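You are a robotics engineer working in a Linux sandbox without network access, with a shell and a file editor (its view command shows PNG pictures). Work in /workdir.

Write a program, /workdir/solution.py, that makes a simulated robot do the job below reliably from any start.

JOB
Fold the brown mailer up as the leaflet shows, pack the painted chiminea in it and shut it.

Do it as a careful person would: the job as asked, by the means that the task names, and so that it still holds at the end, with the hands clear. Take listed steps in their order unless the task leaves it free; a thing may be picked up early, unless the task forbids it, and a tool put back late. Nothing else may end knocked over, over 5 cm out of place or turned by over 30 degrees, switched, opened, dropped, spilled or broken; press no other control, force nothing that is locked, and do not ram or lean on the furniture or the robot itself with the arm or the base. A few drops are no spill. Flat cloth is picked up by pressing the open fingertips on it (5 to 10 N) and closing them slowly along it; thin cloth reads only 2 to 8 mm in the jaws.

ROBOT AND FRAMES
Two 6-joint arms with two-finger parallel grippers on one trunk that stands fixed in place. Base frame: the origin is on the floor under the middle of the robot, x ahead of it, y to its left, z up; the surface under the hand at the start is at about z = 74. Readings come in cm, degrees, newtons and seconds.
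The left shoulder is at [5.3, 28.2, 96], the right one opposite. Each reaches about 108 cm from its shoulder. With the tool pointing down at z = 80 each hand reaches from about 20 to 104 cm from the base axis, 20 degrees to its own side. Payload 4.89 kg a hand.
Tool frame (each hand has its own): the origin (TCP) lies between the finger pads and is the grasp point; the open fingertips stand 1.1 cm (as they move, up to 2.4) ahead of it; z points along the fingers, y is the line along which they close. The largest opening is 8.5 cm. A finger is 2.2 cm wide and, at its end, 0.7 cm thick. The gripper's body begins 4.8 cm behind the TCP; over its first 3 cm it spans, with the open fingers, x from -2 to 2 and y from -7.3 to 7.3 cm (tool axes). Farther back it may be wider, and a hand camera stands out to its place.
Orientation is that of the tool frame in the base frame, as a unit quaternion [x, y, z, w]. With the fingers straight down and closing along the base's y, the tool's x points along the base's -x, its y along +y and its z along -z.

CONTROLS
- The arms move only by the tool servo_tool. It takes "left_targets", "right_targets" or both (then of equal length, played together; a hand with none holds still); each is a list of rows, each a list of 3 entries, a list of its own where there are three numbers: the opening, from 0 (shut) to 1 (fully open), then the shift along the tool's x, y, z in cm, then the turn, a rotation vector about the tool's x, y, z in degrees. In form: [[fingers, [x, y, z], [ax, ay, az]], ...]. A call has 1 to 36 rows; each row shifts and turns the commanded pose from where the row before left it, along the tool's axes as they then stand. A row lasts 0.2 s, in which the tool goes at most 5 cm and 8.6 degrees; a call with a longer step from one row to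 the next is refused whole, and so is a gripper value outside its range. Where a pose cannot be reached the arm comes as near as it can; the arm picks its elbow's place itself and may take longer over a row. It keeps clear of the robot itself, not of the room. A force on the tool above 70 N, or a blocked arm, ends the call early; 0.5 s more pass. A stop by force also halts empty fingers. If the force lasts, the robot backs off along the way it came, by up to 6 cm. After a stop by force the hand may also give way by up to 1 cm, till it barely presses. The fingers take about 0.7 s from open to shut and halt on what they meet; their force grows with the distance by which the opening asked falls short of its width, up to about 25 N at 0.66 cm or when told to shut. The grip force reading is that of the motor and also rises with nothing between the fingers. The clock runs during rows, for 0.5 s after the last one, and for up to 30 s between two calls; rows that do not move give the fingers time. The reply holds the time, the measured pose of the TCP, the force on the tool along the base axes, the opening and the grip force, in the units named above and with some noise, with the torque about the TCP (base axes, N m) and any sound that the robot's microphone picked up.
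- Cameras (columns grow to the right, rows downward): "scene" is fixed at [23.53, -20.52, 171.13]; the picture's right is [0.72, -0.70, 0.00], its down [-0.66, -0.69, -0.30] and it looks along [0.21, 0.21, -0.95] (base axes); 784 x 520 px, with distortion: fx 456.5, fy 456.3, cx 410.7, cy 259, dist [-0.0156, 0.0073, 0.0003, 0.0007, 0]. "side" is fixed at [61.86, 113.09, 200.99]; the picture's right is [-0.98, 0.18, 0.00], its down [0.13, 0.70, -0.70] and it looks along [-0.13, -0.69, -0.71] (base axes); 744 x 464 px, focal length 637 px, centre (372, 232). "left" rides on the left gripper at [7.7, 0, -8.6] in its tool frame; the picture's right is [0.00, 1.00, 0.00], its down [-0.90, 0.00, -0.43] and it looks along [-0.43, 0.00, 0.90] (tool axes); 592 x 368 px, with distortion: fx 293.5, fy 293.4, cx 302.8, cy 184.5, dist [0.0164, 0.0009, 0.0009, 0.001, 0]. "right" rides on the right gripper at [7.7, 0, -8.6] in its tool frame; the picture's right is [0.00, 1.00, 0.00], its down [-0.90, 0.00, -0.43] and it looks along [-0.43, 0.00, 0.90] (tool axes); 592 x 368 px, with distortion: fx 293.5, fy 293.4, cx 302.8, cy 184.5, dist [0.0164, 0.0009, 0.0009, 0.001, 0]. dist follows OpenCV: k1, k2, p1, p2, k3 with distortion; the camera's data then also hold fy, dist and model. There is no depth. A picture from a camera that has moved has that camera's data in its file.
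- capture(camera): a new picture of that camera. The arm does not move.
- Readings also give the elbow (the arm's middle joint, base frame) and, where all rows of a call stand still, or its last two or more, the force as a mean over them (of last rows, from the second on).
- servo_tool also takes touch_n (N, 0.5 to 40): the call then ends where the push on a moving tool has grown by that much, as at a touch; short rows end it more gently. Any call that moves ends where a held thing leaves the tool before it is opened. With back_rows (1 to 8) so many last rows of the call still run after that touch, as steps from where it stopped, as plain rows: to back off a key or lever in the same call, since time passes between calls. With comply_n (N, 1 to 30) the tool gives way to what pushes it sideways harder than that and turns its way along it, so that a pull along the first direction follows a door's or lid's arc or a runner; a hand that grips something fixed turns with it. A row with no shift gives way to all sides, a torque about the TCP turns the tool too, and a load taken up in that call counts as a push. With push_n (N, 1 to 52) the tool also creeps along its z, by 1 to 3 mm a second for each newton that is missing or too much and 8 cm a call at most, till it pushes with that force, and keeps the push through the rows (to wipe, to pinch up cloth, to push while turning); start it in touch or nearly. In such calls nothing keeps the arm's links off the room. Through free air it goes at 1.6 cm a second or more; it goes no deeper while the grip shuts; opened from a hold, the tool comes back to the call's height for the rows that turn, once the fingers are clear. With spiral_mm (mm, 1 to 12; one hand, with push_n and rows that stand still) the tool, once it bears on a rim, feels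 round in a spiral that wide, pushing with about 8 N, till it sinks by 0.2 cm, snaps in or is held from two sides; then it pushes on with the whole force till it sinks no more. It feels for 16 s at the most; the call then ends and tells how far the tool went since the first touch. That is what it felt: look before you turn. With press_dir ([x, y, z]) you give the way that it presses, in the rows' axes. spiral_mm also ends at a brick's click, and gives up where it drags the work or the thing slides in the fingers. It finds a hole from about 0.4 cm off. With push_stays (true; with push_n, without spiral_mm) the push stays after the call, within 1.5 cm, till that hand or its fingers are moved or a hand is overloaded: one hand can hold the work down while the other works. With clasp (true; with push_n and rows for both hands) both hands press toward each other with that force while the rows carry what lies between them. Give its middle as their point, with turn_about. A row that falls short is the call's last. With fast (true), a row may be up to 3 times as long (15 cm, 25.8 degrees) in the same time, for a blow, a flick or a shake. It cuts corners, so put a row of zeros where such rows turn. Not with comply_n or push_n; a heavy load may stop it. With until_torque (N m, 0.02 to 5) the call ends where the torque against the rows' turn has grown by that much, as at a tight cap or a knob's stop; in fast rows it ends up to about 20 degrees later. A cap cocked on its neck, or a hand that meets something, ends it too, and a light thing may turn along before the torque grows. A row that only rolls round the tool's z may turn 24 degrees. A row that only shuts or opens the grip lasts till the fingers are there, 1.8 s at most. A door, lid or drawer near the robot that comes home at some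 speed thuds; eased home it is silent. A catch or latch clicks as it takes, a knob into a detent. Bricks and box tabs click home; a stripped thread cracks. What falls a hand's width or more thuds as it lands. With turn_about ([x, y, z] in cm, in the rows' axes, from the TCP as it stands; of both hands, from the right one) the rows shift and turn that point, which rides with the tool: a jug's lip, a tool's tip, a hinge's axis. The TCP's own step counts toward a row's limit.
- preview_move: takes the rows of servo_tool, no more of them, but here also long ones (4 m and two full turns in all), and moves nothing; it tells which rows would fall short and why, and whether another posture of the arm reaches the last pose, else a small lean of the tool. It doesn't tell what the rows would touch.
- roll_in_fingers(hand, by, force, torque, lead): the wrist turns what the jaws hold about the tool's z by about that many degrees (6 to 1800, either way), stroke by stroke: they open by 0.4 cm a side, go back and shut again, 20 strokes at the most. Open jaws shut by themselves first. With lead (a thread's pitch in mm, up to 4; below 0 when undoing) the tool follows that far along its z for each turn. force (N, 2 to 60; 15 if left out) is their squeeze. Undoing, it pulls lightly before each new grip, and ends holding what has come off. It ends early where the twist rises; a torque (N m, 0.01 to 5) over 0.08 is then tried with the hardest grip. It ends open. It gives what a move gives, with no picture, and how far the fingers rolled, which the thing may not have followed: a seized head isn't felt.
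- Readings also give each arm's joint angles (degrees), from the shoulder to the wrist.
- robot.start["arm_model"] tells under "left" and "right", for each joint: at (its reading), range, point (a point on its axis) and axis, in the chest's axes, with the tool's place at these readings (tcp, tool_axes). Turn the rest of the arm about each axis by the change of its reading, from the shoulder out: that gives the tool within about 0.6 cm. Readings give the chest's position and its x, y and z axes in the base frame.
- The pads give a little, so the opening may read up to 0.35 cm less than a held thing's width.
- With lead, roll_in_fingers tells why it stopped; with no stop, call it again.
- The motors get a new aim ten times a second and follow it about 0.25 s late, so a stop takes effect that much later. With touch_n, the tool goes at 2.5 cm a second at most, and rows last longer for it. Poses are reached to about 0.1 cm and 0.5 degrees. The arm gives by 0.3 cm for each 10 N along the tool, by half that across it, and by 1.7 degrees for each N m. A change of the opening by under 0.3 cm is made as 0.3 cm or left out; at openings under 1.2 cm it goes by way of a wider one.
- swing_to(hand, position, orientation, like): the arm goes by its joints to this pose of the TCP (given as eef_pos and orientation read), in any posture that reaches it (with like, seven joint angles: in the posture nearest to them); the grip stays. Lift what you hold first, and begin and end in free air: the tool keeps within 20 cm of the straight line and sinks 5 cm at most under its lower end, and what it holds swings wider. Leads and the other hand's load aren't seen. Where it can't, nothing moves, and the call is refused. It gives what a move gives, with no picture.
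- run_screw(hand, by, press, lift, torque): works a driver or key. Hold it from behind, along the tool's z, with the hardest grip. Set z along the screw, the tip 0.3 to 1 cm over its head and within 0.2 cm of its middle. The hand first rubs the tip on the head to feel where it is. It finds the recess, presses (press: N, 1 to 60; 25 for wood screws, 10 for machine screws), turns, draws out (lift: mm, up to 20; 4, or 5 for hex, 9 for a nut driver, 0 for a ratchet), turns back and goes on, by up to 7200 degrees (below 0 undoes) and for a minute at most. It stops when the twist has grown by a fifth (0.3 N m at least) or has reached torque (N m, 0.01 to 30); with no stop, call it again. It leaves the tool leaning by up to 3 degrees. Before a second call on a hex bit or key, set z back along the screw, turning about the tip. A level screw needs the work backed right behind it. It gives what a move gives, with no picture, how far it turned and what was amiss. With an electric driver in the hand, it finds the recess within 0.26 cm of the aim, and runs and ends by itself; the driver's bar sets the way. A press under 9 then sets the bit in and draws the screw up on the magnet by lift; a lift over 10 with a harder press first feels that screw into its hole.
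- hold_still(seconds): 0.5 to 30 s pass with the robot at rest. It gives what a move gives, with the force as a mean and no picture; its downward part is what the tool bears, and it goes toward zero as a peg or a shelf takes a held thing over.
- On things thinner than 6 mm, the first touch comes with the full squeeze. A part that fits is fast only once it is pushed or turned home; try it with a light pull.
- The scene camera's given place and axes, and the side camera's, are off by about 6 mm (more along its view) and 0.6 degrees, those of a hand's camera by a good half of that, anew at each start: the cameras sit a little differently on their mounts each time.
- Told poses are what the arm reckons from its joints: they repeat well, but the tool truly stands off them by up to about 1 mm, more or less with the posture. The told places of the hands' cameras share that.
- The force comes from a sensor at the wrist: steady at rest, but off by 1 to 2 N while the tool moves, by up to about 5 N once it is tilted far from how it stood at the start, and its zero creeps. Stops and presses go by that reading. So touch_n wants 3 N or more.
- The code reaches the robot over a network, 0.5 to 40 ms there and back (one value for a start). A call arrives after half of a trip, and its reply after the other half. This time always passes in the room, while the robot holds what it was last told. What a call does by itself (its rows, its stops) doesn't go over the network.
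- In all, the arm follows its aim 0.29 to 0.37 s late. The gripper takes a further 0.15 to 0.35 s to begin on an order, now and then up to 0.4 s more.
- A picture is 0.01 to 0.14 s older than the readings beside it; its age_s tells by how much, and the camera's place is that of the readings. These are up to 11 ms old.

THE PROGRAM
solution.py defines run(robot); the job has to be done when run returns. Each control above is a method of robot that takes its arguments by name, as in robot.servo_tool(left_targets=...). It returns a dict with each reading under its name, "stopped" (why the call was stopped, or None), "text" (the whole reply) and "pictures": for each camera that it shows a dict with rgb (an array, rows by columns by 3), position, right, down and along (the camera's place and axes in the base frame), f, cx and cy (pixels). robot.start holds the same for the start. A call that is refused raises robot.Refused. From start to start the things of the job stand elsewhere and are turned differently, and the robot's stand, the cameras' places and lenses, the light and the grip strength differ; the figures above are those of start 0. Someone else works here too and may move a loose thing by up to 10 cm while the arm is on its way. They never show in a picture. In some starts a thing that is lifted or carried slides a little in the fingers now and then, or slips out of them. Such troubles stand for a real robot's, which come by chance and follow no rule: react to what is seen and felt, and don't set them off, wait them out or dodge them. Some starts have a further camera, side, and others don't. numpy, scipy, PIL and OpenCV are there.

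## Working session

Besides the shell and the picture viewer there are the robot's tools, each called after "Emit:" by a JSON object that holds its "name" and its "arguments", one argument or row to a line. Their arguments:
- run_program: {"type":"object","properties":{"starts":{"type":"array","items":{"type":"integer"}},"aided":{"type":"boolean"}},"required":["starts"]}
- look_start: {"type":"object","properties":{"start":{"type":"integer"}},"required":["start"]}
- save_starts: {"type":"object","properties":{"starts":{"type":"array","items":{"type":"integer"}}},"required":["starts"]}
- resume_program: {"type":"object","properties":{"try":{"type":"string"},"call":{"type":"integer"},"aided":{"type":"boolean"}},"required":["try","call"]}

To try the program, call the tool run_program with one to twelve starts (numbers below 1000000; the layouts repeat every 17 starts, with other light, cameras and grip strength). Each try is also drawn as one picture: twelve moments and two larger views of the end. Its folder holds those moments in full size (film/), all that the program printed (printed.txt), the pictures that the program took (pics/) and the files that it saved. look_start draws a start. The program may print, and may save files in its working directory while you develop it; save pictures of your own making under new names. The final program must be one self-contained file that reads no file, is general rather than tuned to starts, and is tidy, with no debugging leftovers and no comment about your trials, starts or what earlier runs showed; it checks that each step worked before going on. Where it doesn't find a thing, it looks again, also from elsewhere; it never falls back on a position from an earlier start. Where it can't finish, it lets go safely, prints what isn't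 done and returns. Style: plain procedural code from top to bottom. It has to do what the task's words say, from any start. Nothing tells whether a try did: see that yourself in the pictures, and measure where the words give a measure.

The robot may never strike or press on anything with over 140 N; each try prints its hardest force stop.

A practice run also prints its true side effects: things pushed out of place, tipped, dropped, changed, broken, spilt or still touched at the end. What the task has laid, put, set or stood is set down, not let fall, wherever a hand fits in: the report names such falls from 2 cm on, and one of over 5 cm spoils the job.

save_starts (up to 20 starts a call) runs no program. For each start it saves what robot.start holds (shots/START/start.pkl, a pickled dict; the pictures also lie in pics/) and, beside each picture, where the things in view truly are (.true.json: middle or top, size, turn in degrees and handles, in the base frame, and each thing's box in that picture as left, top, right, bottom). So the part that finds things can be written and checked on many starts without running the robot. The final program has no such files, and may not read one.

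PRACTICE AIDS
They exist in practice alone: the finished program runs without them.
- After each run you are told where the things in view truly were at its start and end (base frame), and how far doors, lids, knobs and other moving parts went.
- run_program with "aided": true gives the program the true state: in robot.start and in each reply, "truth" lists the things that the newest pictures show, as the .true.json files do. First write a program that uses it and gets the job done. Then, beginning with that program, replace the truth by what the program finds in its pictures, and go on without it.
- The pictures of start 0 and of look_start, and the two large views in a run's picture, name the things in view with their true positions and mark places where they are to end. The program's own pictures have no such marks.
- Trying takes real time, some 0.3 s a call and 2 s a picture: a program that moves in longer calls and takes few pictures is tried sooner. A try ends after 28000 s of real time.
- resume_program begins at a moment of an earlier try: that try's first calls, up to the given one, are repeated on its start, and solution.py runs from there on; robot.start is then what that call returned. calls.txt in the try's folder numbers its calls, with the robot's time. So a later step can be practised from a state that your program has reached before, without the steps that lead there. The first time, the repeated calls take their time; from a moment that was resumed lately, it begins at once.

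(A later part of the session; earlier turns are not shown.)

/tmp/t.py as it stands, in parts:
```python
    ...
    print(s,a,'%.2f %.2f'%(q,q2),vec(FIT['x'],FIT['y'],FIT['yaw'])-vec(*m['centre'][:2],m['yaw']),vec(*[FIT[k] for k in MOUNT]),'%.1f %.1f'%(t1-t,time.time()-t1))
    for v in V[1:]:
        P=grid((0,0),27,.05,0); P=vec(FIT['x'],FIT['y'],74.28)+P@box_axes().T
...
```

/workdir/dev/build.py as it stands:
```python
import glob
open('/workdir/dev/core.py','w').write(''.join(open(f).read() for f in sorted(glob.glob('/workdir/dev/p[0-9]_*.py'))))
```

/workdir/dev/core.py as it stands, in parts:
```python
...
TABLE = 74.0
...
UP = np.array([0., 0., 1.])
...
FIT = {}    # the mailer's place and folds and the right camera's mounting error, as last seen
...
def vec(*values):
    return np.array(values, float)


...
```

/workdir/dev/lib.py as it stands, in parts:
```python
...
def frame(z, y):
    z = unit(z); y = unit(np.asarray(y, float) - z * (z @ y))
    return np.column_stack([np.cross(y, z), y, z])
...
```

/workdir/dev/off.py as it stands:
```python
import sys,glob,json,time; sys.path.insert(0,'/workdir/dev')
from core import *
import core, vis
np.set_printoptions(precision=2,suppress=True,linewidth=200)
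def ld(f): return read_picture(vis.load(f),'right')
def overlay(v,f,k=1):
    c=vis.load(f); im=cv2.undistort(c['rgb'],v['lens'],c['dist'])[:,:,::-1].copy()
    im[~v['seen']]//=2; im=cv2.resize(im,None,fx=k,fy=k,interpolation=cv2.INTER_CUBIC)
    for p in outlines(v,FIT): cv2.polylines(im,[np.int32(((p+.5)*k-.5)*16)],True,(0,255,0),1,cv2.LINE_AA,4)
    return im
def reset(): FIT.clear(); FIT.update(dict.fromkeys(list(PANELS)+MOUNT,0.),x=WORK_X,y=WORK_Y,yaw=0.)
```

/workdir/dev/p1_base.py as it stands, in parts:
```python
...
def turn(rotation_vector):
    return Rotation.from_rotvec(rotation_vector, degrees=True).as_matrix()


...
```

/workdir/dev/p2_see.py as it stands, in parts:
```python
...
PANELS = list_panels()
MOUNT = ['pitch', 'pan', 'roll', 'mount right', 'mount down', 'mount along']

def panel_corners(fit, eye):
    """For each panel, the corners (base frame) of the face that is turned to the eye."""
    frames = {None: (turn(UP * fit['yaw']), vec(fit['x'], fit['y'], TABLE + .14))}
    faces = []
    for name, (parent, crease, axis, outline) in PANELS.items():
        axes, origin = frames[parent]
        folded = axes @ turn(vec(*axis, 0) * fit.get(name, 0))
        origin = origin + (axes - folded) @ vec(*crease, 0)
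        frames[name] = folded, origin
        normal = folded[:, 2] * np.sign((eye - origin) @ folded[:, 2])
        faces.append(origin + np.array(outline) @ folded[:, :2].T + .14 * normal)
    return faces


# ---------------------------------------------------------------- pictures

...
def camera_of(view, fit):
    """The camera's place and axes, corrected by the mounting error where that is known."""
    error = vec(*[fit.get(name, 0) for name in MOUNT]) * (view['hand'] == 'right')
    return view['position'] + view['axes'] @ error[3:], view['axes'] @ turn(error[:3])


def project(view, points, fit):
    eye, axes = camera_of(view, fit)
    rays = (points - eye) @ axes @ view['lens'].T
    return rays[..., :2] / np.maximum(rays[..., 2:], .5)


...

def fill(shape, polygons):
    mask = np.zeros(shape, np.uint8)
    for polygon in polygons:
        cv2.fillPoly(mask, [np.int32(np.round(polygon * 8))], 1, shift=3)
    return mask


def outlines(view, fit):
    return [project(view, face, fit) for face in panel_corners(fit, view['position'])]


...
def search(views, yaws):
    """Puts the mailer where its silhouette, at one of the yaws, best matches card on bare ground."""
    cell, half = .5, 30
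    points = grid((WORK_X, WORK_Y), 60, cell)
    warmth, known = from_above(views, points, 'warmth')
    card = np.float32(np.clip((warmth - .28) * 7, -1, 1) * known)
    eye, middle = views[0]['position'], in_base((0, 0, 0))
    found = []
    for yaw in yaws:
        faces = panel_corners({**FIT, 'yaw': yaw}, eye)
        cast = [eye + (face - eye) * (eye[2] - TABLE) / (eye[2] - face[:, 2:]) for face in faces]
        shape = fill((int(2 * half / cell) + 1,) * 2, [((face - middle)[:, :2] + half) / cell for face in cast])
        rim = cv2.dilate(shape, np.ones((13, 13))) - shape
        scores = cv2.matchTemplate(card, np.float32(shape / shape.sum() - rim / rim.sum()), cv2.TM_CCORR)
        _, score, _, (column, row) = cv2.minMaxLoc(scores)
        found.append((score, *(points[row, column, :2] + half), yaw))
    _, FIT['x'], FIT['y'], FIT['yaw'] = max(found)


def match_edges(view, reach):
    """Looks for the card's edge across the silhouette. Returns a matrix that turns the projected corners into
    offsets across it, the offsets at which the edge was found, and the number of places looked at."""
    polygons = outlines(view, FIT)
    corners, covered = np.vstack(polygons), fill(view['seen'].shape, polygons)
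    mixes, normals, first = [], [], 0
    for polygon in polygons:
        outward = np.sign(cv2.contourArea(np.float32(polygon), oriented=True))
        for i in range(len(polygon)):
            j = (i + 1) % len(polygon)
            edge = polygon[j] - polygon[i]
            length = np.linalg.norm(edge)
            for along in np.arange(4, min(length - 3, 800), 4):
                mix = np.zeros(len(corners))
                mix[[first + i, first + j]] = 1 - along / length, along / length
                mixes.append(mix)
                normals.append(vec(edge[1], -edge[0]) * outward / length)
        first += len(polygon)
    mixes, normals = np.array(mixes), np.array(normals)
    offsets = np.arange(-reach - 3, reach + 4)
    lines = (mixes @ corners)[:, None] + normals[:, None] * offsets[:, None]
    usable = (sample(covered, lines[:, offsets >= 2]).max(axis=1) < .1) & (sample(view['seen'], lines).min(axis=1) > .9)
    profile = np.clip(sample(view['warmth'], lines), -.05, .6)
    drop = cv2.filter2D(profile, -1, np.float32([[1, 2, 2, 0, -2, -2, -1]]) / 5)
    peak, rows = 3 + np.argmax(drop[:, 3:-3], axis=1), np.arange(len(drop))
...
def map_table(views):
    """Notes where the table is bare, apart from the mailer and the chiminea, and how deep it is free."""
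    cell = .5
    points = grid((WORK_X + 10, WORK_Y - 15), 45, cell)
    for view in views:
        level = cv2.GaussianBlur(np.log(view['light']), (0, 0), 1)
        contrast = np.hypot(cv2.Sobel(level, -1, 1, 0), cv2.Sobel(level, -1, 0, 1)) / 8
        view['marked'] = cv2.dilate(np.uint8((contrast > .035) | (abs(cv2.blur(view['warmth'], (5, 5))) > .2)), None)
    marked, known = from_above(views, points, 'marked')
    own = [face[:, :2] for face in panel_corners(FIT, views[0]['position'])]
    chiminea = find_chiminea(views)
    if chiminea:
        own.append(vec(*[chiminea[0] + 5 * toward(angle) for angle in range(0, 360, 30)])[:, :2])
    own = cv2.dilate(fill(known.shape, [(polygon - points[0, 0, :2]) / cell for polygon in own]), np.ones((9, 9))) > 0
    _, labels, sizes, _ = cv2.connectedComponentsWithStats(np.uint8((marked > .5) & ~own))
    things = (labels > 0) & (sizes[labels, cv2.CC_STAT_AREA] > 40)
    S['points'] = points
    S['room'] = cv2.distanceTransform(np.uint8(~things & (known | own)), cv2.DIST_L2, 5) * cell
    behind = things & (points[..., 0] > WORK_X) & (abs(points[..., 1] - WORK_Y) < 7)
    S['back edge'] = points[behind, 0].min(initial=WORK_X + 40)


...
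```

Emit:
{"name": "run_program", "arguments": {
  "starts": [33],
  "aided": true
}}

```text
start 33: the program ran to its end; ended at 310 s after 126 calls; force stops 0; side effects: none; picture: runs/066_start33/film.png
truly, at the start (base frame, cm): brown mailer middle [30.9, 16.0, 74.1], turned -79.0 degrees; painted chiminea middle [38.6, -10.2, 75.3], turned -70.0 degrees; brown mailer inside top [31.3, 16.1, 74.3], turned -79.0 degrees; mailer leaflet middle [70.3, 26.6, 87.3], turned -94.0 degrees; brown mailer left lid wing middle [44.3, 27.7, 74.1], turned to 0.0 degrees (shut 90.0, open 0.0); brown mailer tuck flap middle [52.9, 20.2, 74.1], turned to -0.0 degrees (shut 90.0, open 0.0); brown mailer left back ear middle [36.4, 27.5, 74.1], turned to 0.0 degrees (shut 90.0, open 0.0); brown mailer right lid wing middle [47.6, 10.0, 74.1], turned to 0.0 degrees (shut 90.0, open 0.0); brown mailer lid middle [45.9, 18.8, 74.1], turned to -0.0 degrees (shut 90.0, open 0.0); brown mailer right back ear middle [40.2, 7.4, 74.1], turned to 0.0 degrees (shut 90.0, open 0.0); brown mailer right inner wall middle [33.9, -0.3, 74.1], turned to 0.0 degrees (shut 90.0, open 0.0); brown mailer left inner wall middle [27.8, 32.3, 74.1], turned to -0.0 degrees (shut 90.0, open 0.0); brown mailer right wall top middle [33.4, 2.5, 74.1], turned to -0.0 degrees (shut 90.0, open 0.0); brown mailer left wall top middle [28.3, 29.6, 74.1], turned to -0.0 degrees (shut 90.0, open 0.0); brown mailer back wall middle [38.5, 17.5, 74.1], turned to -0.0 degrees (shut 90.0, open 0.0); brown mailer left outer wall middle [28.9, 26.7, 74.1], turned to -0.0 degrees (shut 90.0, open 0.0)
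truly, at the end (base frame, cm): brown mailer middle [30.6, 9.9, 74.2], turned -90.0 degrees; painted chiminea middle [36.3, -17.1, 75.3], turned -71.0 degrees; brown mailer inside top [31.0, 9.9, 74.3], turned -90.0 degrees; brown mailer right front ear middle [23.9, 0.3, 76.6], turned to -43.7 degrees (shut 90.0, open 0.0); brown mailer front wall middle [25.4, 9.9, 76.7], turned to 89.9 degrees (shut 90.0, open 0.0); brown mailer right outer wall middle [30.6, -1.0, 74.2], turned to 0.2 degrees (shut 90.0, open 0.0); brown mailer right wall top middle [30.6, -3.8, 74.2], turned to 0.0 degrees (shut 90.0, open 0.0); brown mailer right inner wall middle [30.6, -6.6, 74.2], turned to 0.0 degrees (shut 90.0, open 0.0); brown mailer right back ear middle [38.2, -0.2, 74.2], turned to 0.3 degrees (shut 90.0, open 0.0); brown mailer left inner wall middle [30.5, 26.5, 74.2], turned to -0.0 degrees (shut 90.0, open 0.0); brown mailer back wall middle [38.3, 10.0, 74.2], turned to -0.0 degrees (shut 90.0, open 0.0); brown mailer left front ear middle [23.9, 19.5, 76.6], turned to -43.7 degrees (shut 90.0, open 0.0); brown mailer left wall top middle [30.5, 23.7, 74.2], turned to 0.0 degrees (shut 90.0, open 0.0); brown mailer right lid wing middle [46.0, 1.0, 74.2], turned to 0.3 degrees (shut 90.0, open 0.0); brown mailer left back ear middle [38.1, 20.2, 74.2], turned to 0.1 degrees (shut 90.0, open 0.0); brown mailer left lid wing middle [45.9, 19.0, 74.2], turned to 0.1 degrees (shut 90.0, open 0.0)
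truly, parts that move: brown mailer left lid wing turns from 90 (shut) to 0 (open) degrees: 0 at the start, 0 to 0.1 on the way, 0.1 at the end; brown mailer tuck flap turns from 90 (shut) to 0 (open) degrees: -0 at the start, -0 to -0 on the way, 0 at the end; brown mailer left back ear turns from 90 (shut) to 0 (open) degrees: 0 at the start, 0 to 0.1 on the way, 0.1 at the end; brown mailer right lid wing turns from 90 (shut) to 0 (open) degrees: 0 at the start, 0 to 0.3 on the way, 0.3 at the end; brown mailer lid turns from 90 (shut) to 0 (open) degrees: -0 at the start, -0 to 0.1 on the way, 0 at the end; brown mailer right back ear turns from 90 (shut) to 0 (open) degrees: 0 at the start, 0 to 0.3 on the way, 0.3 at the end; brown mailer right inner wall turns from 90 (shut) to 0 (open) degrees: 0 at the start, 0 to 0 on the way, 0 at the end; brown mailer left inner wall turns from 90 (shut) to 0 (open) degrees: -0 at the start, -0 to -0 on the way, -0 at the end
While trying to fold the back wall: the right hand was stopped: out of reach
While trying to fold the back wall: the right hand was stopped: out of reach
While trying to fold the back wall: the right hand was stopped: out of reach
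While trying to fold the back wall: the right hand was stopped: out of reach
FAILED could not fold the back wall
```

```bash
cd /workdir; cut -c1-250 runs/066*/dev.txt
```

```text
12 t=22 survey (31.1 16.1 -79.4) sh0.96 err [-0.   -0.21] -0.0  Fmax 2
   mount [-0.12  0.02 -0.17  0.02  0.24 -0.47] back edge 58.5
   chim 14 [ 38.85 -10.13] 19 err [-0.25 -0.07] 1 tilt 0
   chim 16 [ 38.86 -10.15] 19 err [-0.26 -0.05] 1 tilt 0
   moved 20 painted chiminea [38.6, -10.2, 75.3] -> [36.2, -17.0, 76.5] -71.0 0
   moved 21 painted chiminea [36.2, -17.0, 76.5] -> [36.3, -17.1, 75.3] -71.0 0
   chim 25 [ 36.58 -17.04] 19 err [-0.28 -0.06] 0 tilt 0
29 t=55 inspect (31.0 16.1 -79.4) sh0.92 err [ 0.01 -0.16] 0.0  Fmax 1
75 t=158 fold the front wall (31.2 16.1 -78.9) sh0.97 err [ 0.01 -0.16] -0.1 F=93/96 Lfe=-42/-44 Rfe=-42/-44 Fmax 27
   moved 79 brown mailer [31.1, 16.0, 74.2] -> [30.9, 10.0, 74.2] -90.0 0
86 t=184 slide the mailer into place (31.0 10.0 -89.8) sh0.96 err [ 0.02 -0.16] -0.0 F=87/90 Fmax 1
   #90 ['hold_down:214', 'fold_back_wall:770'] right hand out of reach, approached as far as the arm can: row 2 (row 2: the arm would meet the robot's body; short by 0.0 cm and 0.0 degrees)
>> 90 While trying to fold the back wall: the right hand was stopped: out of reach
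96 t=216 fold the back wall (30.9 10.0 -89.8) sh0.89 err [ 0.05 -0.15] -0.0 F=87/90 B=6/-0 L=-14/0 T=27/-0 Lbe=-13/0 Rbe=-5/0 Fmax 14
   #100 ['hold_down:214', 'fold_back_wall:770'] right hand out of reach, approached as far as the arm can: row 2 (row 2: the arm would meet the robot's body; short by 0.0 cm and 0.0 degrees)
>> 100 While trying to fold the back wall: the right hand was stopped: out of reach
106 t=247 fold the back wall (30.9 10.0 -89.8) sh0.88 err [ 0.04 -0.11] 0.0 F=87/90 B=6/-0 L=-14/0 T=27/0 Lbe=-11/0 Rbe=-5/0 Fmax 14
   #110 ['hold_down:214', 'fold_back_wall:770'] right hand out of reach, approached as far as the arm can: row 2 (row 2: the arm would meet the robot's body; short by 0.0 cm and 0.0 degrees)
>> 110 While trying to fold the back wall: the right hand was stopped: out of reach
116 t=279 fold the back wall (30.8 10.0 -89.8) sh0.90 err [ 0.04 -0.13] -0.0 F=87/90 B=5/-0 L=-12/0 T=27/0 Lbe=-4/0 Rbe=-5/0 Fmax 14
   #120 ['hold_down:214', 'fold_back_wall:770'] right hand out of reach, approached as far as the arm can: row 2 (row 2: the arm would meet the robot's body; short by 0.0 cm and 0.0 degrees)
>> 120 While trying to fold the back wall: the right hand was stopped: out of reach
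126 t=310 fold the back wall (30.7 10.0 -89.8) sh0.91 err [ 0.05 -0.14] -0.0 F=87/90 B=5/-0 L=-13/0 T=27/0 Lbe=-4/0 Rbe=-4/0 Fmax 15
>> 126 FAILED could not fold the back wall
```

```bash
cd /workdir; ls runs/066*/ runs/066*/pics | grep -v json | tr '\n' ' '; python - <<'E'
p='dev/p2_see.py'; s=open(p).read()
a=s.index('def panel_corners'); b=s.index('# ---------------------------------------------------------------- pictures')
s=s[:a]+'''def panel_corners(fit):
    """For each panel, the corners of both its faces, in the base frame."""
    frames = {None: (turn(UP * fit['yaw']), vec(fit['x'], fit['y'], TABLE + .14))}
    corners = []
    for name, (parent, crease, axis, outline) in PANELS.items():
        axes, origin = frames[parent]
        folded = axes @ turn(vec(*axis, 0) * fit[name])
        origin = origin + (axes - folded) @ vec(*crease, 0)
        frames[name] = folded, origin
        corners.append(origin + np.array([(x, y, z) for x, y in outline for z in (-.14, .14)]) @ folded.T)
    return corners


'''+s[b:]
s=s.replace('''def fill(shape, polygons):
    mask = np.zeros(shape, np.uint8)
    for polygon in polygons:
        cv2.fillPoly(mask, [np.int32(np.round(polygon * 8))], 1, shift=3)
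    return mask''','''def fill(shape, point_sets):
    """A mask of the convex hulls of sets of pixels."""
    mask = np.zeros(shape, np.uint8)
    for points in point_sets:
        cv2.fillPoly(mask, [cv2.convexHull(np.int32(np.round(points * 8)))], 1, shift=3)
    return mask''')
s=s.replace("[project(view, face, fit) for face in panel_corners(fit, view['position'])]","[project(view, corners, fit) for corners in panel_corners(fit)]")
s=s.replace("panel_corners({**FIT, 'yaw': yaw}, eye)","panel_corners({**FIT, 'yaw': yaw})").replace("panel_corners(FIT, views[0]['position'])","panel_corners(FIT)")
s=s.replace('''        outward = np.sign(cv2.contourArea(np.float32(polygon), oriented=True))
        for i in range(len(polygon)):
            j = (i + 1) % len(polygon)
            edge''','''        hull = cv2.convexHull(np.float32(polygon), returnPoints=False)[:, 0]
        for i, j in zip(hull, np.roll(hull, -1)):
            edge''').replace("vec(edge[1], -edge[0]) * outward / length","vec(edge[1], -edge[0]) / length")
s=s.replace("fit.get(name, 0) for name in MOUNT","fit[name] for name in MOUNT")
open(p,'w').write(s)
E
python dev/build.py; sed -i 's/^    for v in V\[1:\]:/    for v in V[1:2]:/' /tmp/t.py; python /tmp/t.py
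```

```text
runs/066_start33/: calls.txt ck_106.pkl ck_116.pkl ck_126.pkl ck_29.pkl ck_75.pkl ck_86.pkl ck_96.pkl dev.txt film film.png log.txt pics pre_102.pkl pre_112.pkl pre_122.pkl pre_25.pkl pre_71.pkl pre_81.pkl pre_92.pkl printed.txt room.png solution.py  runs/066_start33/pics: 000_left.png 000_right.png 000_scene.png 000_side.png 003_right.png 006_right.png 009_right.png 013_right.png 016_right.png 018_right.png 021_right.png 032_right.png 035_right.png 038_right.png 095_right.png 098_right.png 109_right.png 111_right.png 121_right.png 123_right.png 133_right.png 135_right.png 145_right.png 147_right.png 157_right.png 159_right.png 22 [-0.5 -0.1 -3. ] 0.82 0.87 [-0.18  0.11 -0.43] [0.14 0.   0.08 0.18 0.17 0.1 ] 0.1 0.3
22 [1.  0.4 2. ] 0.90 0.90 [ 0.03  0.08 -0.17] [ 0.06 -0.06  0.31 -0.11 -0.36  0.16] 0.1 0.3
27 [0.1 0.3 1. ] 0.89 0.97 [-0.14  0.15 -0.62] [ 0.33 -0.29  0.12 -0.02  0.09  0.29] 0.1 0.3
27 [ 0.1 -0.7  1. ] 0.98 0.96 [-0.   -0.02 -0.68] [-0.05 -0.    0.16  0.4   0.07 -0.29] 0.2 0.3
29 [ 0.5  0.1 -2. ] 0.91 0.93 [-0.03 -0.16 -0.21] [ 0.28  0.09 -0.07 -0.28 -0.33 -0.2 ] 0.1 0.2
29 [-0.5  0.1 -2. ] 0.95 0.94 [-0.02 -0.06 -0.21] [ 0.01 -0.13  0.    0.07  0.21  0.  ] 0.1 0.2
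30 [0.8 0.1 1. ] 0.85 0.95 [ 0.11  0.08 -0.59] [ 0.17 -0.1  -0.14  0.16 -0.29  0.54] 0.1 0.2
30 [0.3 0.1 1. ] 0.96 0.95 [-0.13  0.08 -0.65] [-0.05  0.13  0.02  0.09 -0.01 -0.35] 0.1 0.2
20 [-0.5 -0.9  2. ] 0.97 0.97 [-0.06 -0.05  0.29] [-0.44  0.43  0.02  0.13 -0.16  0.07] 0.1 0.2
20 [ 0.  -0.4  2. ] 0.97 0.96 [-0.   -0.02  0.63] [ 0.03  0.09 -0.26  0.05 -0.22 -0.25] 0.1 0.2
```

```bash
cd /workdir && ls && ls dev runs | head -120 && wc -l dev/p*.py dev/harness.py && cat dev/p1_base.py
```

```text
dev
old
pics
runs
shots
solution.py
start0
dev:
__pycache__
boxm.py
build.py
core.py
harness.py
layouts.py
lg.py
lib.py
mont.py
off.py
p1_base.py
p2_see.py
p3_fold.py
stages.py
vis.py

runs:
002_start1
003_start1
004_start3
005_start11
006_start11
007_start11
008_start11
009_start3
010_start3
011_start3
012_start11
013_start3
014_start3
015_start3
016_start3
017_start3
018_start11
019_start9
020_start9
021_start14
021_start2
021_start5
022_start16
023_start16
024_start9
025_start9
026_start16
027_start16
028_start16
029_start16
030_start16
031_start16
032_start16
033_start16
034_start16
035_start16
036_start16
037_start16
038_start16
039_start16
040_start16
041_start16
042_start16
043_start16
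044_start16
045_start16
046_start16
047_start16
048_start16
049_start16
050_start16
051_start16
052_start16
053_start16
054_start16
055_start16
056_start16
057_start16
058_start16
059_start16
060_start16
061_start16
062_start16
063_start16
064_start16
065_start20
065_start22
065_start27
065_start29
065_start30
066_start33
  231 dev/p1_base.py
  315 dev/p2_see.py
  547 dev/p3_fold.py
   89 dev/harness.py
 1182 total
"""Folds the brown mailer, packs the chiminea in it and shuts it.

Lengths are in cm and angles in degrees. The box frame has its origin on the table under the middle of
the mailer's floor, X toward the right side flap, Y toward the lid and Z up. A pose is the tuple
(TCP position, tool axes, opening in cm), in the base frame.
"""
import cv2
import numpy as np
from scipy.spatial.transform import Rotation

TABLE = 74.0
OPEN = 8.5
UP = np.array([0., 0., 1.])
DOWN = np.diag([-1., 1., -1.])
CAMERA = np.array([7.7, 0., -8.6])
HAND = {1: 'right', -1: 'left'}

# Half the floor's length and width, the walls' height and the lid's depth, from crease to crease.
LONG, WIDE, HIGH, DEEP = 8.33, 5.13, 5.11, 9.95

# The mailer is folded with its lid away from the robot, where both hands reach all round it.
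WORK_X, WORK_Y, WORK_YAW = 46., 10., -90.

S = {}      # the robot, its last reply, each hand's commanded pose and the map of the table
FIT = {}    # the mailer's place and folds and the right camera's mounting error, as last seen


# ---------------------------------------------------------------- geometry

def vec(*values):
    return np.array(values, float)


def sin(angle):
    return np.sin(np.radians(angle))


def cos(angle):
    return np.cos(np.radians(angle))


def toward(azimuth):
    return vec(cos(azimuth), sin(azimuth), 0)


def turn(rotation_vector):
    return Rotation.from_rotvec(rotation_vector, degrees=True).as_matrix()


def box_axes():
    return turn(UP * FIT['yaw'])


def in_base(point):
    return vec(FIT['x'], FIT['y'], TABLE) + box_axes() @ vec(*point)


def in_box(point):
    return (point - in_base((0, 0, 0))) @ box_axes()


def tool(lean=0., azimuth=0., twist=0.):
    """Tool axes with the fingers down, twisted about the vertical, the body leaning toward the azimuth."""
    return turn(toward(azimuth + 90) * lean) @ turn(UP * twist) @ DOWN


def lean_and_twist(axes):
    """The inverse of tool: the lean as a level rotation vector, with the twist as the third entry."""
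    swing = Rotation.align_vectors([-axes[:, 2]], [UP])[0]
    level = swing.as_matrix().T @ axes
    return swing.as_rotvec(degrees=True) + UP * np.degrees(np.arctan2(-level[1, 0], -level[0, 0]))


def finger_length(width):
    """How far the fingertips stand ahead of the TCP."""
    return np.interp(width / OPEN, (0, .1, .25, .5, .75, 1), (2.38, 2.43, 2.42, 2.24, 1.79, 1.09))


def at(point, axes, width=0.):
    """The pose with the middle of the fingertips at a point; point and axes are in the box frame."""
    axes = box_axes() @ axes
    return in_base(point) - axes[:, 2] * finger_length(width), axes, width


def edgewise(point, azimuth, lean=0., width=0., out=0.):
    """The pose leaning and closing along the azimuth, camera toward the robot, in which the point lies
    on the line of the fingertips, `out` toward the azimuth from its middle."""
    twist = (azimuth + FIT['yaw'] + 190) % 180 - 100 - FIT['yaw']
    along = toward(azimuth) * cos(lean) - UP * sin(lean)
    return at(vec(*point) - along * out, tool(lean, azimuth, twist), width)


def shifted(pose, shift, width=None):
    return pose[0] + shift, pose[1], pose[2] if width is None else width


# ---------------------------------------------------------------- motion

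def call(name, **arguments):
    reply = getattr(S['robot'], name)(**arguments)
    if 'right_eef_pos' in reply:
        S['reply'] = reply
    if 'click' in reply['text']:
        S['clicked'] = True
    return reply


def grip_width(hand):
    return S['reply'][hand + '_grip_width']


def force(hand):
    """The force on the tool, in the box's axes."""
    reply = S['reply']
    return vec(*reply.get(hand + '_mean force', reply[hand + '_contact_force'])) @ box_axes()


def resync(hand):
    """Takes the measured pose as the one that the next move starts from."""
    reply = S['reply']
    width = S[hand][2] if hand in S else min(grip_width(hand), OPEN)
    S[hand] = vec(*reply[hand + '_eef_pos']), Rotation.from_quat(reply[hand + '_orientation']).as_matrix(), width


def fingertips(hand):
    """The measured middle of the fingertips, in the box frame."""
    axes = Rotation.from_quat(S['reply'][hand + '_orientation']).as_matrix()
    return in_box(vec(*S['reply'][hand + '_eef_pos']) + axes[:, 2] * finger_length(S[hand][2]))


def subdivide(start, path, step, swing):
    """The poses of single rows along a path. The twist never passes the far side, where the wrist ends."""
    poses = []
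    for end in path:
        a, b = lean_and_twist(start[1]), lean_and_twist(end[1])
        angle = np.linalg.norm((b - a)[:2]) + abs((b - a)[2])
        count = int(np.ceil(max(np.linalg.norm(end[0] - start[0]) / step, angle / swing, 1) - 1e-3))
        for share in np.arange(1, count + 1) / count:
            c = a + (b - a) * share
            poses.append((start[0] + (end[0] - start[0]) * share, turn(c * (1, 1, 0)) @ turn(c * UP) @ DOWN, end[2]))
        start = end
    return poses


def move(hand, path, step=4., swing=8., rest=0, carrying=False, **options):
    """Moves a hand through a list of poses. Returns the last reply; raises where the move went wrong."""
    poses = subdivide(S[hand], path, step, swing)
    poses += poses[-1:] * rest
    while poses:
        part, poses = poses[:36], poses[36:]
        rows = []
        for pose in part:
            position, axes, _ = S[hand]
            rotation = Rotation.from_matrix(axes.T @ pose[1]).as_rotvec(degrees=True)
            rows.append([min(pose[2] / OPEN, 1.), ((pose[0] - position) @ axes).tolist(), rotation.tolist()])
            S[hand] = pose
        reply = call('servo_tool', **{hand + '_targets': rows}, **options)
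        stopped = 'out of reach' if 'out of reach' in reply['text'] else reply['stopped']
        if stopped or 'push_n' in options:
            resync(hand)
        if stopped and 'as much as was asked' in stopped:
            break
        if stopped and (carrying or 'left the tool' not in stopped):
            raise RuntimeError('the %s hand was stopped: %s' % (hand, stopped))
        if stopped:
            # Card that slides off a pushing finger also ends the call: go on from the nearest row.
            misses = [np.linalg.norm(pose[0] - S[hand][0]) + 5 * np.linalg.norm(pose[1] - S[hand][1]) for pose in part]
            poses = subdivide(S[hand], part[int(np.argmin(misses)) + 1:] + poses, 4., 8.)
    return reply


def travel(hand, pose, height=14.):
    """Through free air to a pose: up to the height, across, and down."""
    top = max(TABLE + height, pose[0][2])
    path = [shifted(pose, UP * (top - pose[0][2])), pose]
    if S[hand][0][2] < top - .5:
        path.insert(0, shifted(S[hand], UP * (top - S[hand][0][2])))
    move(hand, path, rest=2)
    resync(hand)


def set_grip(hand, width, rest=4):
    """Opens or shuts the fingers in place and returns the opening reached."""
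    move(hand, [shifted(S[hand], 0, width)], rest=rest)
    return grip_width(hand)


def rise(hand, by):
    resync(hand)
    move(hand, [shifted(S[hand], UP * by)], rest=2)
    resync(hand)


def go_aside(hand):
    """Lifts a hand clear of the mailer and waits with it on its own side."""
    resync(hand)
    place = vec(42, FIT['y'] + (36 if hand == 'left' else -30), TABLE + 24)
    if np.linalg.norm(S[hand][0] - place) > 3:
        lifted = shifted(S[hand], UP * max(TABLE + 15 - S[hand][0][2], 0))
        move(hand, [lifted, (place, DOWN, S[hand][2])], rest=2)
        resync(hand)


def feel_for(hand, pose, step=.25, newtons=5):
    """Moves slowly toward a pose and tells whether something was touched on the way."""
    return bool(move(hand, [pose], step, touch_n=newtons)['stopped'])


def hold_down(hand, pose, newtons):
    """Sets shut fingertips on the card at this pose and leaves them pressing it to the table."""
    travel(hand, shifted(pose, UP * 6.5))
    if feel_for(hand, shifted(pose, UP * 1.2), .5, 6) or not feel_for(hand, shifted(pose, -UP * .4), .15, 3):
        raise RuntimeError('the %s hand did not meet the card where it was seen' % hand)
    move(hand, [S[hand]], rest=6, push_n=newtons, push_stays=True, press_dir=(-UP @ pose[1]).tolist())


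def free_hands():
    """Lets go of whatever card the hands hold or press, and takes them aside."""
    for hand in sorted(HAND.values(), key=lambda name: -S[name][0][2]):
        for _ in range(2):
            try:
                resync(hand)
                if fingertips(hand)[2] < 21:
                    if grip_width(hand) > .15:
                        set_grip(hand, min(grip_width(hand) + 1.5, OPEN))
                    back = shifted(S[hand], UP - 5 * S[hand][1][:, 2])
                    move(hand, [back, shifted(back, UP * max(TABLE + 23 - back[0][2], 0))], 2., rest=2)
                go_aside(hand)
                break
            except (RuntimeError, S['robot'].Refused) as error:
                print(error)
```

```bash
cd /workdir && cat dev/p2_see.py
```

```text
# ---------------------------------------------------------------- the mailer's shape

def list_panels():
    """Name -> (parent, point on the crease, axis of the fold, outline), all as on the flat blank."""
    def rectangle(x0, x1, y0, y1):
        return [(x0, y0), (x1, y0), (x1, y1), (x0, y1)]

    tuck = [(6.7, 20.19), (6.7, 22.7), (6.2, 23.85), (4.9, 24.6)]
    panels = {
        'floor': (None, (0, 0), (1, 0), rectangle(-LONG, LONG, -WIDE, WIDE)),
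        'front': ('floor', (0, -WIDE), (-1, 0), rectangle(-7.97, 7.97, -10.24, -WIDE)),
        'back': ('floor', (0, WIDE), (1, 0), rectangle(-7.97, 7.97, WIDE, 10.24)),
        'lid': ('back', (0, 10.24), (1, 0), rectangle(-7.2, 7.2, 10.24, 20.19)),
        'tuck': ('lid', (0, 20.19), (1, 0), tuck + [(-x, y) for x, y in tuck[::-1]]),
    }
    ear = [(7.97, 5.5), (12.73, 5.5), (12.73, 8.35), (10.25, 9.85), (7.97, 9.95)]
    wing = [(7.2, 10.4), (8.6, 11), (9.9, 12.3), (11.4, 14.7), (11.4, 18.05), (7.2, 19.5)]
    for side, name in HAND.items():
        for part, parent, outline in (
                ('front ear', 'front', [(x, -y) for x, y in ear]),
                ('back ear', 'back', ear),
                ('wing', 'lid', wing),
                ('outer', 'floor', rectangle(LONG, 13.43, -5.2, 5.2)),
                ('top', name + ' outer', rectangle(13.43, 14.11, -4.8, 4.8)),
                ('inner', name + ' top', [(14.11, -4.8), (19.05, -4.58), (19.05, 4.58), (14.11, 4.8)])):
            outline = [(side * x, y) for x, y in outline]
            panels[name + ' ' + part] = (parent, (outline[0][0], 0), (0, -side), outline)
    return panels


PANELS = list_panels()
MOUNT = ['pitch', 'pan', 'roll', 'mount right', 'mount down', 'mount along']


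def panel_corners(fit):
    """For each panel, the corners of both its faces, in the base frame."""
    frames = {None: (turn(UP * fit['yaw']), vec(fit['x'], fit['y'], TABLE + .14))}
    corners = []
    for name, (parent, crease, axis, outline) in PANELS.items():
        axes, origin = frames[parent]
        folded = axes @ turn(vec(*axis, 0) * fit[name])
        origin = origin + (axes - folded) @ vec(*crease, 0)
        frames[name] = folded, origin
        corners.append(origin + np.array([(x, y, z) for x, y in outline for z in (-.14, .14)]) @ folded.T)
    return corners


# ---------------------------------------------------------------- pictures

def read_picture(picture, hand):
    """A view: the camera, and maps of brightness, of warmth (red over blue) and of what no gripper hides.
    Brightness and warmth are relative to the grey of the table."""
    lens = np.array([[picture['f'], 0, picture['cx']], [0, picture.get('fy', picture['f']), picture['cy']], [0, 0, 1]])
    rgb = cv2.undistort(np.float32(picture['rgb']), lens, vec(*picture.get('dist', [0] * 5)))
    rgb = cv2.GaussianBlur(rgb, (0, 0), .7) + 4
    warmth, light = np.log(rgb[..., 0] / rgb[..., 2]), rgb.mean(axis=2)
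    grey = (abs(warmth) < .33) & (light > .6 * np.percentile(light, 90))
    warmth, light = warmth - np.percentile(warmth[grey], 40), light / np.median(light[grey])
    black = np.uint8((light < .45) & (abs(cv2.blur(warmth, (5, 5))) < .36))
    black = cv2.morphologyEx(black, cv2.MORPH_OPEN, np.ones((7, 7)))
    seen = cv2.dilate(black, cv2.getStructuringElement(cv2.MORPH_ELLIPSE, (27, 27))) == 0
    seen[:5] = seen[-5:] = seen[:, :8] = seen[:, -8:] = False
    axes = np.column_stack([picture['right'], picture['down'], picture['along']])
    return {'hand': hand, 'lens': lens, 'position': vec(*picture['position']), 'axes': axes,
            'warmth': warmth, 'light': light, 'seen': seen}


def snap(hand):
    return read_picture(call('capture', camera=hand)['pictures'][hand], hand)


def photograph(target, distance, lean=0., twist=0.):
    """A view of a base point through the right hand's camera, which looks straight down at a lean of 25."""
    axes = tool(lean, twist, twist)
    position = target - axes @ (vec(-.43, 0, .9) * distance + CAMERA)
    travel('right', (position, axes, OPEN))
    return snap('right')


def camera_of(view, fit):
    """The camera's place and axes, corrected by the mounting error where that is known."""
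    error = vec(*[fit[name] for name in MOUNT]) * (view['hand'] == 'right')
    return view['position'] + view['axes'] @ error[3:], view['axes'] @ turn(error[:3])


def project(view, points, fit):
    eye, axes = camera_of(view, fit)
    rays = (points - eye) @ axes @ view['lens'].T
    return rays[..., :2] / np.maximum(rays[..., 2:], .5)


def sample(image, pixels):
    return cv2.remap(np.float32(image), np.float32(pixels), None, cv2.INTER_LINEAR)


def grid(middle, half, cell, z=TABLE):
    """Base points of a square, level grid; rows run along y and columns along x."""
    steps = np.arange(-half, half + cell / 2, cell)
    x, y = np.meshgrid(middle[0] + steps, middle[1] + steps)
    return np.dstack([x, y, np.full_like(x, z)])


def from_above(views, points, channel):
    """A channel at grid points, from the first view that shows each, and which of them any view shows."""
    values, known = np.zeros(points.shape[:2], np.float32), np.zeros(points.shape[:2], bool)
    for view in views:
        pixels = project(view, points, FIT)
        fresh = (sample(view['seen'], pixels) > .99) & ~known
        values[fresh] = sample(view[channel], pixels)[fresh]
        known |= fresh
    return values, known


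def fill(shape, point_sets):
    """A mask of the convex hulls of sets of pixels."""
    mask = np.zeros(shape, np.uint8)
    for points in point_sets:
        cv2.fillPoly(mask, [cv2.convexHull(np.int32(np.round(points * 8)))], 1, shift=3)
    return mask


def outlines(view, fit):
    return [project(view, corners, fit) for corners in panel_corners(fit)]


def card_score(view, fit):
    """How well the mailer's silhouette covers what is card-coloured, and nothing else, in pixels."""
    inside = (fill(view['seen'].shape, outlines(view, fit)) > 0) & view['seen']
    return np.clip((view['warmth'][inside] - .28) * 7, -1, 1).sum()


# ---------------------------------------------------------------- finding the mailer

def search(views, yaws):
    """Puts the mailer where its silhouette, at one of the yaws, best matches card on bare ground."""
    cell, half = .5, 30
    points = grid((WORK_X, WORK_Y), 60, cell)
    warmth, known = from_above(views, points, 'warmth')
    card = np.float32(np.clip((warmth - .28) * 7, -1, 1) * known)
    eye, middle = views[0]['position'], in_base((0, 0, 0))
    found = []
    for yaw in yaws:
        faces = panel_corners({**FIT, 'yaw': yaw})
        cast = [eye + (face - eye) * (eye[2] - TABLE) / (eye[2] - face[:, 2:]) for face in faces]
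        shape = fill((int(2 * half / cell) + 1,) * 2, [((face - middle)[:, :2] + half) / cell for face in cast])
        rim = cv2.dilate(shape, np.ones((13, 13))) - shape
        scores = cv2.matchTemplate(card, np.float32(shape / shape.sum() - rim / rim.sum()), cv2.TM_CCORR)
        _, score, _, (column, row) = cv2.minMaxLoc(scores)
        found.append((score, *(points[row, column, :2] + half), yaw))
    _, FIT['x'], FIT['y'], FIT['yaw'] = max(found)


def match_edges(view, reach):
    """Looks for the card's edge across the silhouette. Returns a matrix that turns the projected corners into
    offsets across it, the offsets at which the edge was found, and the number of places looked at."""
    polygons = outlines(view, FIT)
    corners, covered = np.vstack(polygons), fill(view['seen'].shape, polygons)
    mixes, normals, first = [], [], 0
    for polygon in polygons:
        hull = cv2.convexHull(np.float32(polygon), returnPoints=False)[:, 0]
        for i, j in zip(hull, np.roll(hull, -1)):
            edge = polygon[j] - polygon[i]
            length = np.linalg.norm(edge)
            for along in np.arange(4, min(length - 3, 800), 4):
                mix = np.zeros(len(corners))
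                mix[[first + i, first + j]] = 1 - along / length, along / length
                mixes.append(mix)
                normals.append(vec(edge[1], -edge[0]) / length)
        first += len(polygon)
    mixes, normals = np.array(mixes), np.array(normals)
    offsets = np.arange(-reach - 3, reach + 4)
    lines = (mixes @ corners)[:, None] + normals[:, None] * offsets[:, None]
    usable = (sample(covered, lines[:, offsets >= 2]).max(axis=1) < .1) & (sample(view['seen'], lines).min(axis=1) > .9)
    profile = np.clip(sample(view['warmth'], lines), -.05, .6)
    drop = cv2.filter2D(profile, -1, np.float32([[1, 2, 2, 0, -2, -2, -1]]) / 5)
    peak, rows = 3 + np.argmax(drop[:, 3:-3], axis=1), np.arange(len(drop))
    before, best, after = drop[rows, peak - 1], drop[rows, peak], drop[rows, peak + 1]
    found = usable & (best > .14) & (best > before) & (best >= after)
    offset = offsets[peak] + (after - before) / np.maximum(2 * (2 * best - before - after), 1e-6)
    across = (mixes[:, :, None] * normals[:, None]).reshape(len(mixes), -1)[found]
    return across, across @ corners.ravel() + offset[found], usable.sum()


def refine(views, spreads):
    """Fits the place and the named entries of FIT, each held near its value by its spread, to the card's
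    edges. Returns the share of the silhouette along which an edge was found."""
    spreads = {'x': 3, 'y': 3, 'yaw': 10, **spreads}
    names, spread = list(spreads), vec(*spreads.values())
    prior = vec(*[FIT[name] for name in names])
    for reach in (12, 9, 6, 4, 3, 3):
        slopes, misses, looked = [], [], 0
        for view in views:
            across, offsets, count = match_edges(view, reach)
            now = np.vstack(outlines(view, FIT)).ravel()
            nudged = [np.vstack(outlines(view, {**FIT, name: FIT[name] + .01})).ravel() - now for name in names]
            slopes.append(across @ np.array(nudged).T / .01 * spread)
            misses.append(offsets - across @ now)
            looked += count
        slopes, misses = np.vstack(slopes), np.concatenate(misses)
        strayed = (vec(*[FIT[name] for name in names]) - prior) / spread
        change = np.zeros(len(names))
        for _ in range(5):
            weighted = slopes.T * .5 / (1 + ((misses - slopes @ change) / (reach / 4)) ** 2)
            change = np.linalg.solve(weighted @ slopes + np.eye(len(names)), weighted @ misses - strayed)
        for name, value in zip(names, change * spread):
            FIT[name] += value
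    return np.sum(abs(misses - slopes @ change) < 1.5) / max(looked, 60)


def try_folds(views, names):
    """Turns each named fold to where the silhouette fits, if that is clearly better than where it stands."""
    for name in list(names) * 2:
        angles = np.append(FIT[name], np.arange(-50, 121, 10))
        scores = vec(*[sum(card_score(view, {**FIT, name: angle}) for view in views) for angle in angles])
        FIT[name] = angles[np.argmax(scores - 40 * (angles != FIT[name]) - abs(angles - FIT[name]) / 2)]


def views_of_mailer(distance=43):
    """Two views of the mailer, from its left and from its right."""
    go_aside('left')
    middle = in_base((0, -1, 0))
    return [photograph(middle, distance, 0, twist) for twist in (-80, 80)]


def inspect(expected):
    """Brings FIT up to date from new pictures, given the folds that the last step should have left."""
    FIT.update(expected)
    before = dict(FIT)
    for distance in (43, 50):
        views = views_of_mailer(distance)
        if FIT['lid'] > 60:
            views.append(photograph(in_base((0, 0, 3)), 36, -25, 80))
        results = []
        for moved in (False, True):
            FIT.update(before)
            if moved:
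                search(views[1::-1], FIT['yaw'] + np.arange(-45, 46, 5))
            refine(views, {})
            try_folds(views, expected)
            loose = {name: 1 if name in S['locked'] else 6 for name in PANELS if FIT[name] or name in expected}
            results.append((refine(views, loose), dict(FIT)))
            if results[-1][0] > .8:
                break
        share, fit = max(results, key=lambda result: result[0])
        FIT.update(fit)
        if share > .5:
            return
    raise RuntimeError('the mailer is not seen clearly')


# ---------------------------------------------------------------- the table and the chiminea

def views_of_table(shift=0.):
    spots = ((WORK_X + 4, WORK_Y, 15), (WORK_X + 22, WORK_Y, 0), (WORK_X + 6, WORK_Y - 32, 15))
    return [photograph(vec(x - shift, y + shift, TABLE), 52, lean) for x, y, lean in spots]


def survey():
    """Finds the flat blank, learns the right camera's mounting error from it, and maps the table."""
    for shift in (0, 6, -4):
        FIT.update(dict.fromkeys(MOUNT, 0.))
        go_aside('left')
        views = views_of_table(shift)
        search(views, range(-180, 180, 5))
        if refine(views, {}) > .4 and refine(views + views_of_mailer(38), dict.fromkeys(MOUNT, .35)) > .7:
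            map_table(views)
            return views
    raise RuntimeError('the flat mailer is not found')


def map_table(views):
    """Notes where the table is bare, apart from the mailer and the chiminea, and how deep it is free."""
    cell = .5
    points = grid((WORK_X + 10, WORK_Y - 15), 45, cell)
    for view in views:
        level = cv2.GaussianBlur(np.log(view['light']), (0, 0), 1)
        contrast = np.hypot(cv2.Sobel(level, -1, 1, 0), cv2.Sobel(level, -1, 0, 1)) / 8
        view['marked'] = cv2.dilate(np.uint8((contrast > .035) | (abs(cv2.blur(view['warmth'], (5, 5))) > .2)), None)
    marked, known = from_above(views, points, 'marked')
    own = [face[:, :2] for face in panel_corners(FIT)]
    chiminea = find_chiminea(views)
    if chiminea:
        own.append(vec(*[chiminea[0] + 5 * toward(angle) for angle in range(0, 360, 30)])[:, :2])
    own = cv2.dilate(fill(known.shape, [(polygon - points[0, 0, :2]) / cell for polygon in own]), np.ones((9, 9))) > 0
    _, labels, sizes, _ = cv2.connectedComponentsWithStats(np.uint8((marked > .5) & ~own))
    things = (labels > 0) & (sizes[labels, cv2.CC_STAT_AREA] > 40)
    S['points'] = points
    S['room'] = cv2.distanceTransform(np.uint8(~things & (known | own)), cv2.DIST_L2, 5) * cell
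    behind = things & (points[..., 0] > WORK_X) & (abs(points[..., 1] - WORK_Y) < 7)
    S['back edge'] = points[behind, 0].min(initial=WORK_X + 40)


def find_chiminea(views):
    """The middle of the blue patch that is most like the lying chiminea and the azimuth of its neck, or None."""
    found = []
    for view in views:
        eye, axes = camera_of(view, FIT)
        blue = np.uint8(view['warmth'] < -.35)
        for contour in cv2.findContours(blue, cv2.RETR_EXTERNAL, cv2.CHAIN_APPROX_NONE)[0]:
            rays = np.insert(contour[:, 0], 2, 1, axis=1) @ np.linalg.inv(view['lens']).T @ axes.T
            outline = eye + rays * (TABLE + 1.5 - eye[2]) / rays[:, 2:]
            moments = cv2.moments(np.float32(outline[:, :2]))
            if not 15 < moments['m00'] < 60:
                continue
            centroid = vec(moments['m10'], moments['m01'], 0) / moments['m00']
            azimuth = np.degrees(np.arctan2(2 * moments['mu11'], moments['mu20'] - moments['mu02'])) / 2
            local = (outline - centroid) @ turn(UP * azimuth)
            low, high = local.min(axis=0), local.max(axis=0)
            middle = centroid + toward(azimuth) * (low[0] + high[0]) / 2 + UP * TABLE
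            unlike = np.linalg.norm((high - low)[:2] - (8.1, 5.4)) + abs(moments['m00'] - 30) / 10
            found.append((unlike, middle, azimuth + 180 * (low[0] + high[0] < 0)))
    unlike, middle, neck = min(found, key=lambda patch: patch[0], default=(9, None, None))
    return (middle, neck) if unlike < 3.5 else None
```

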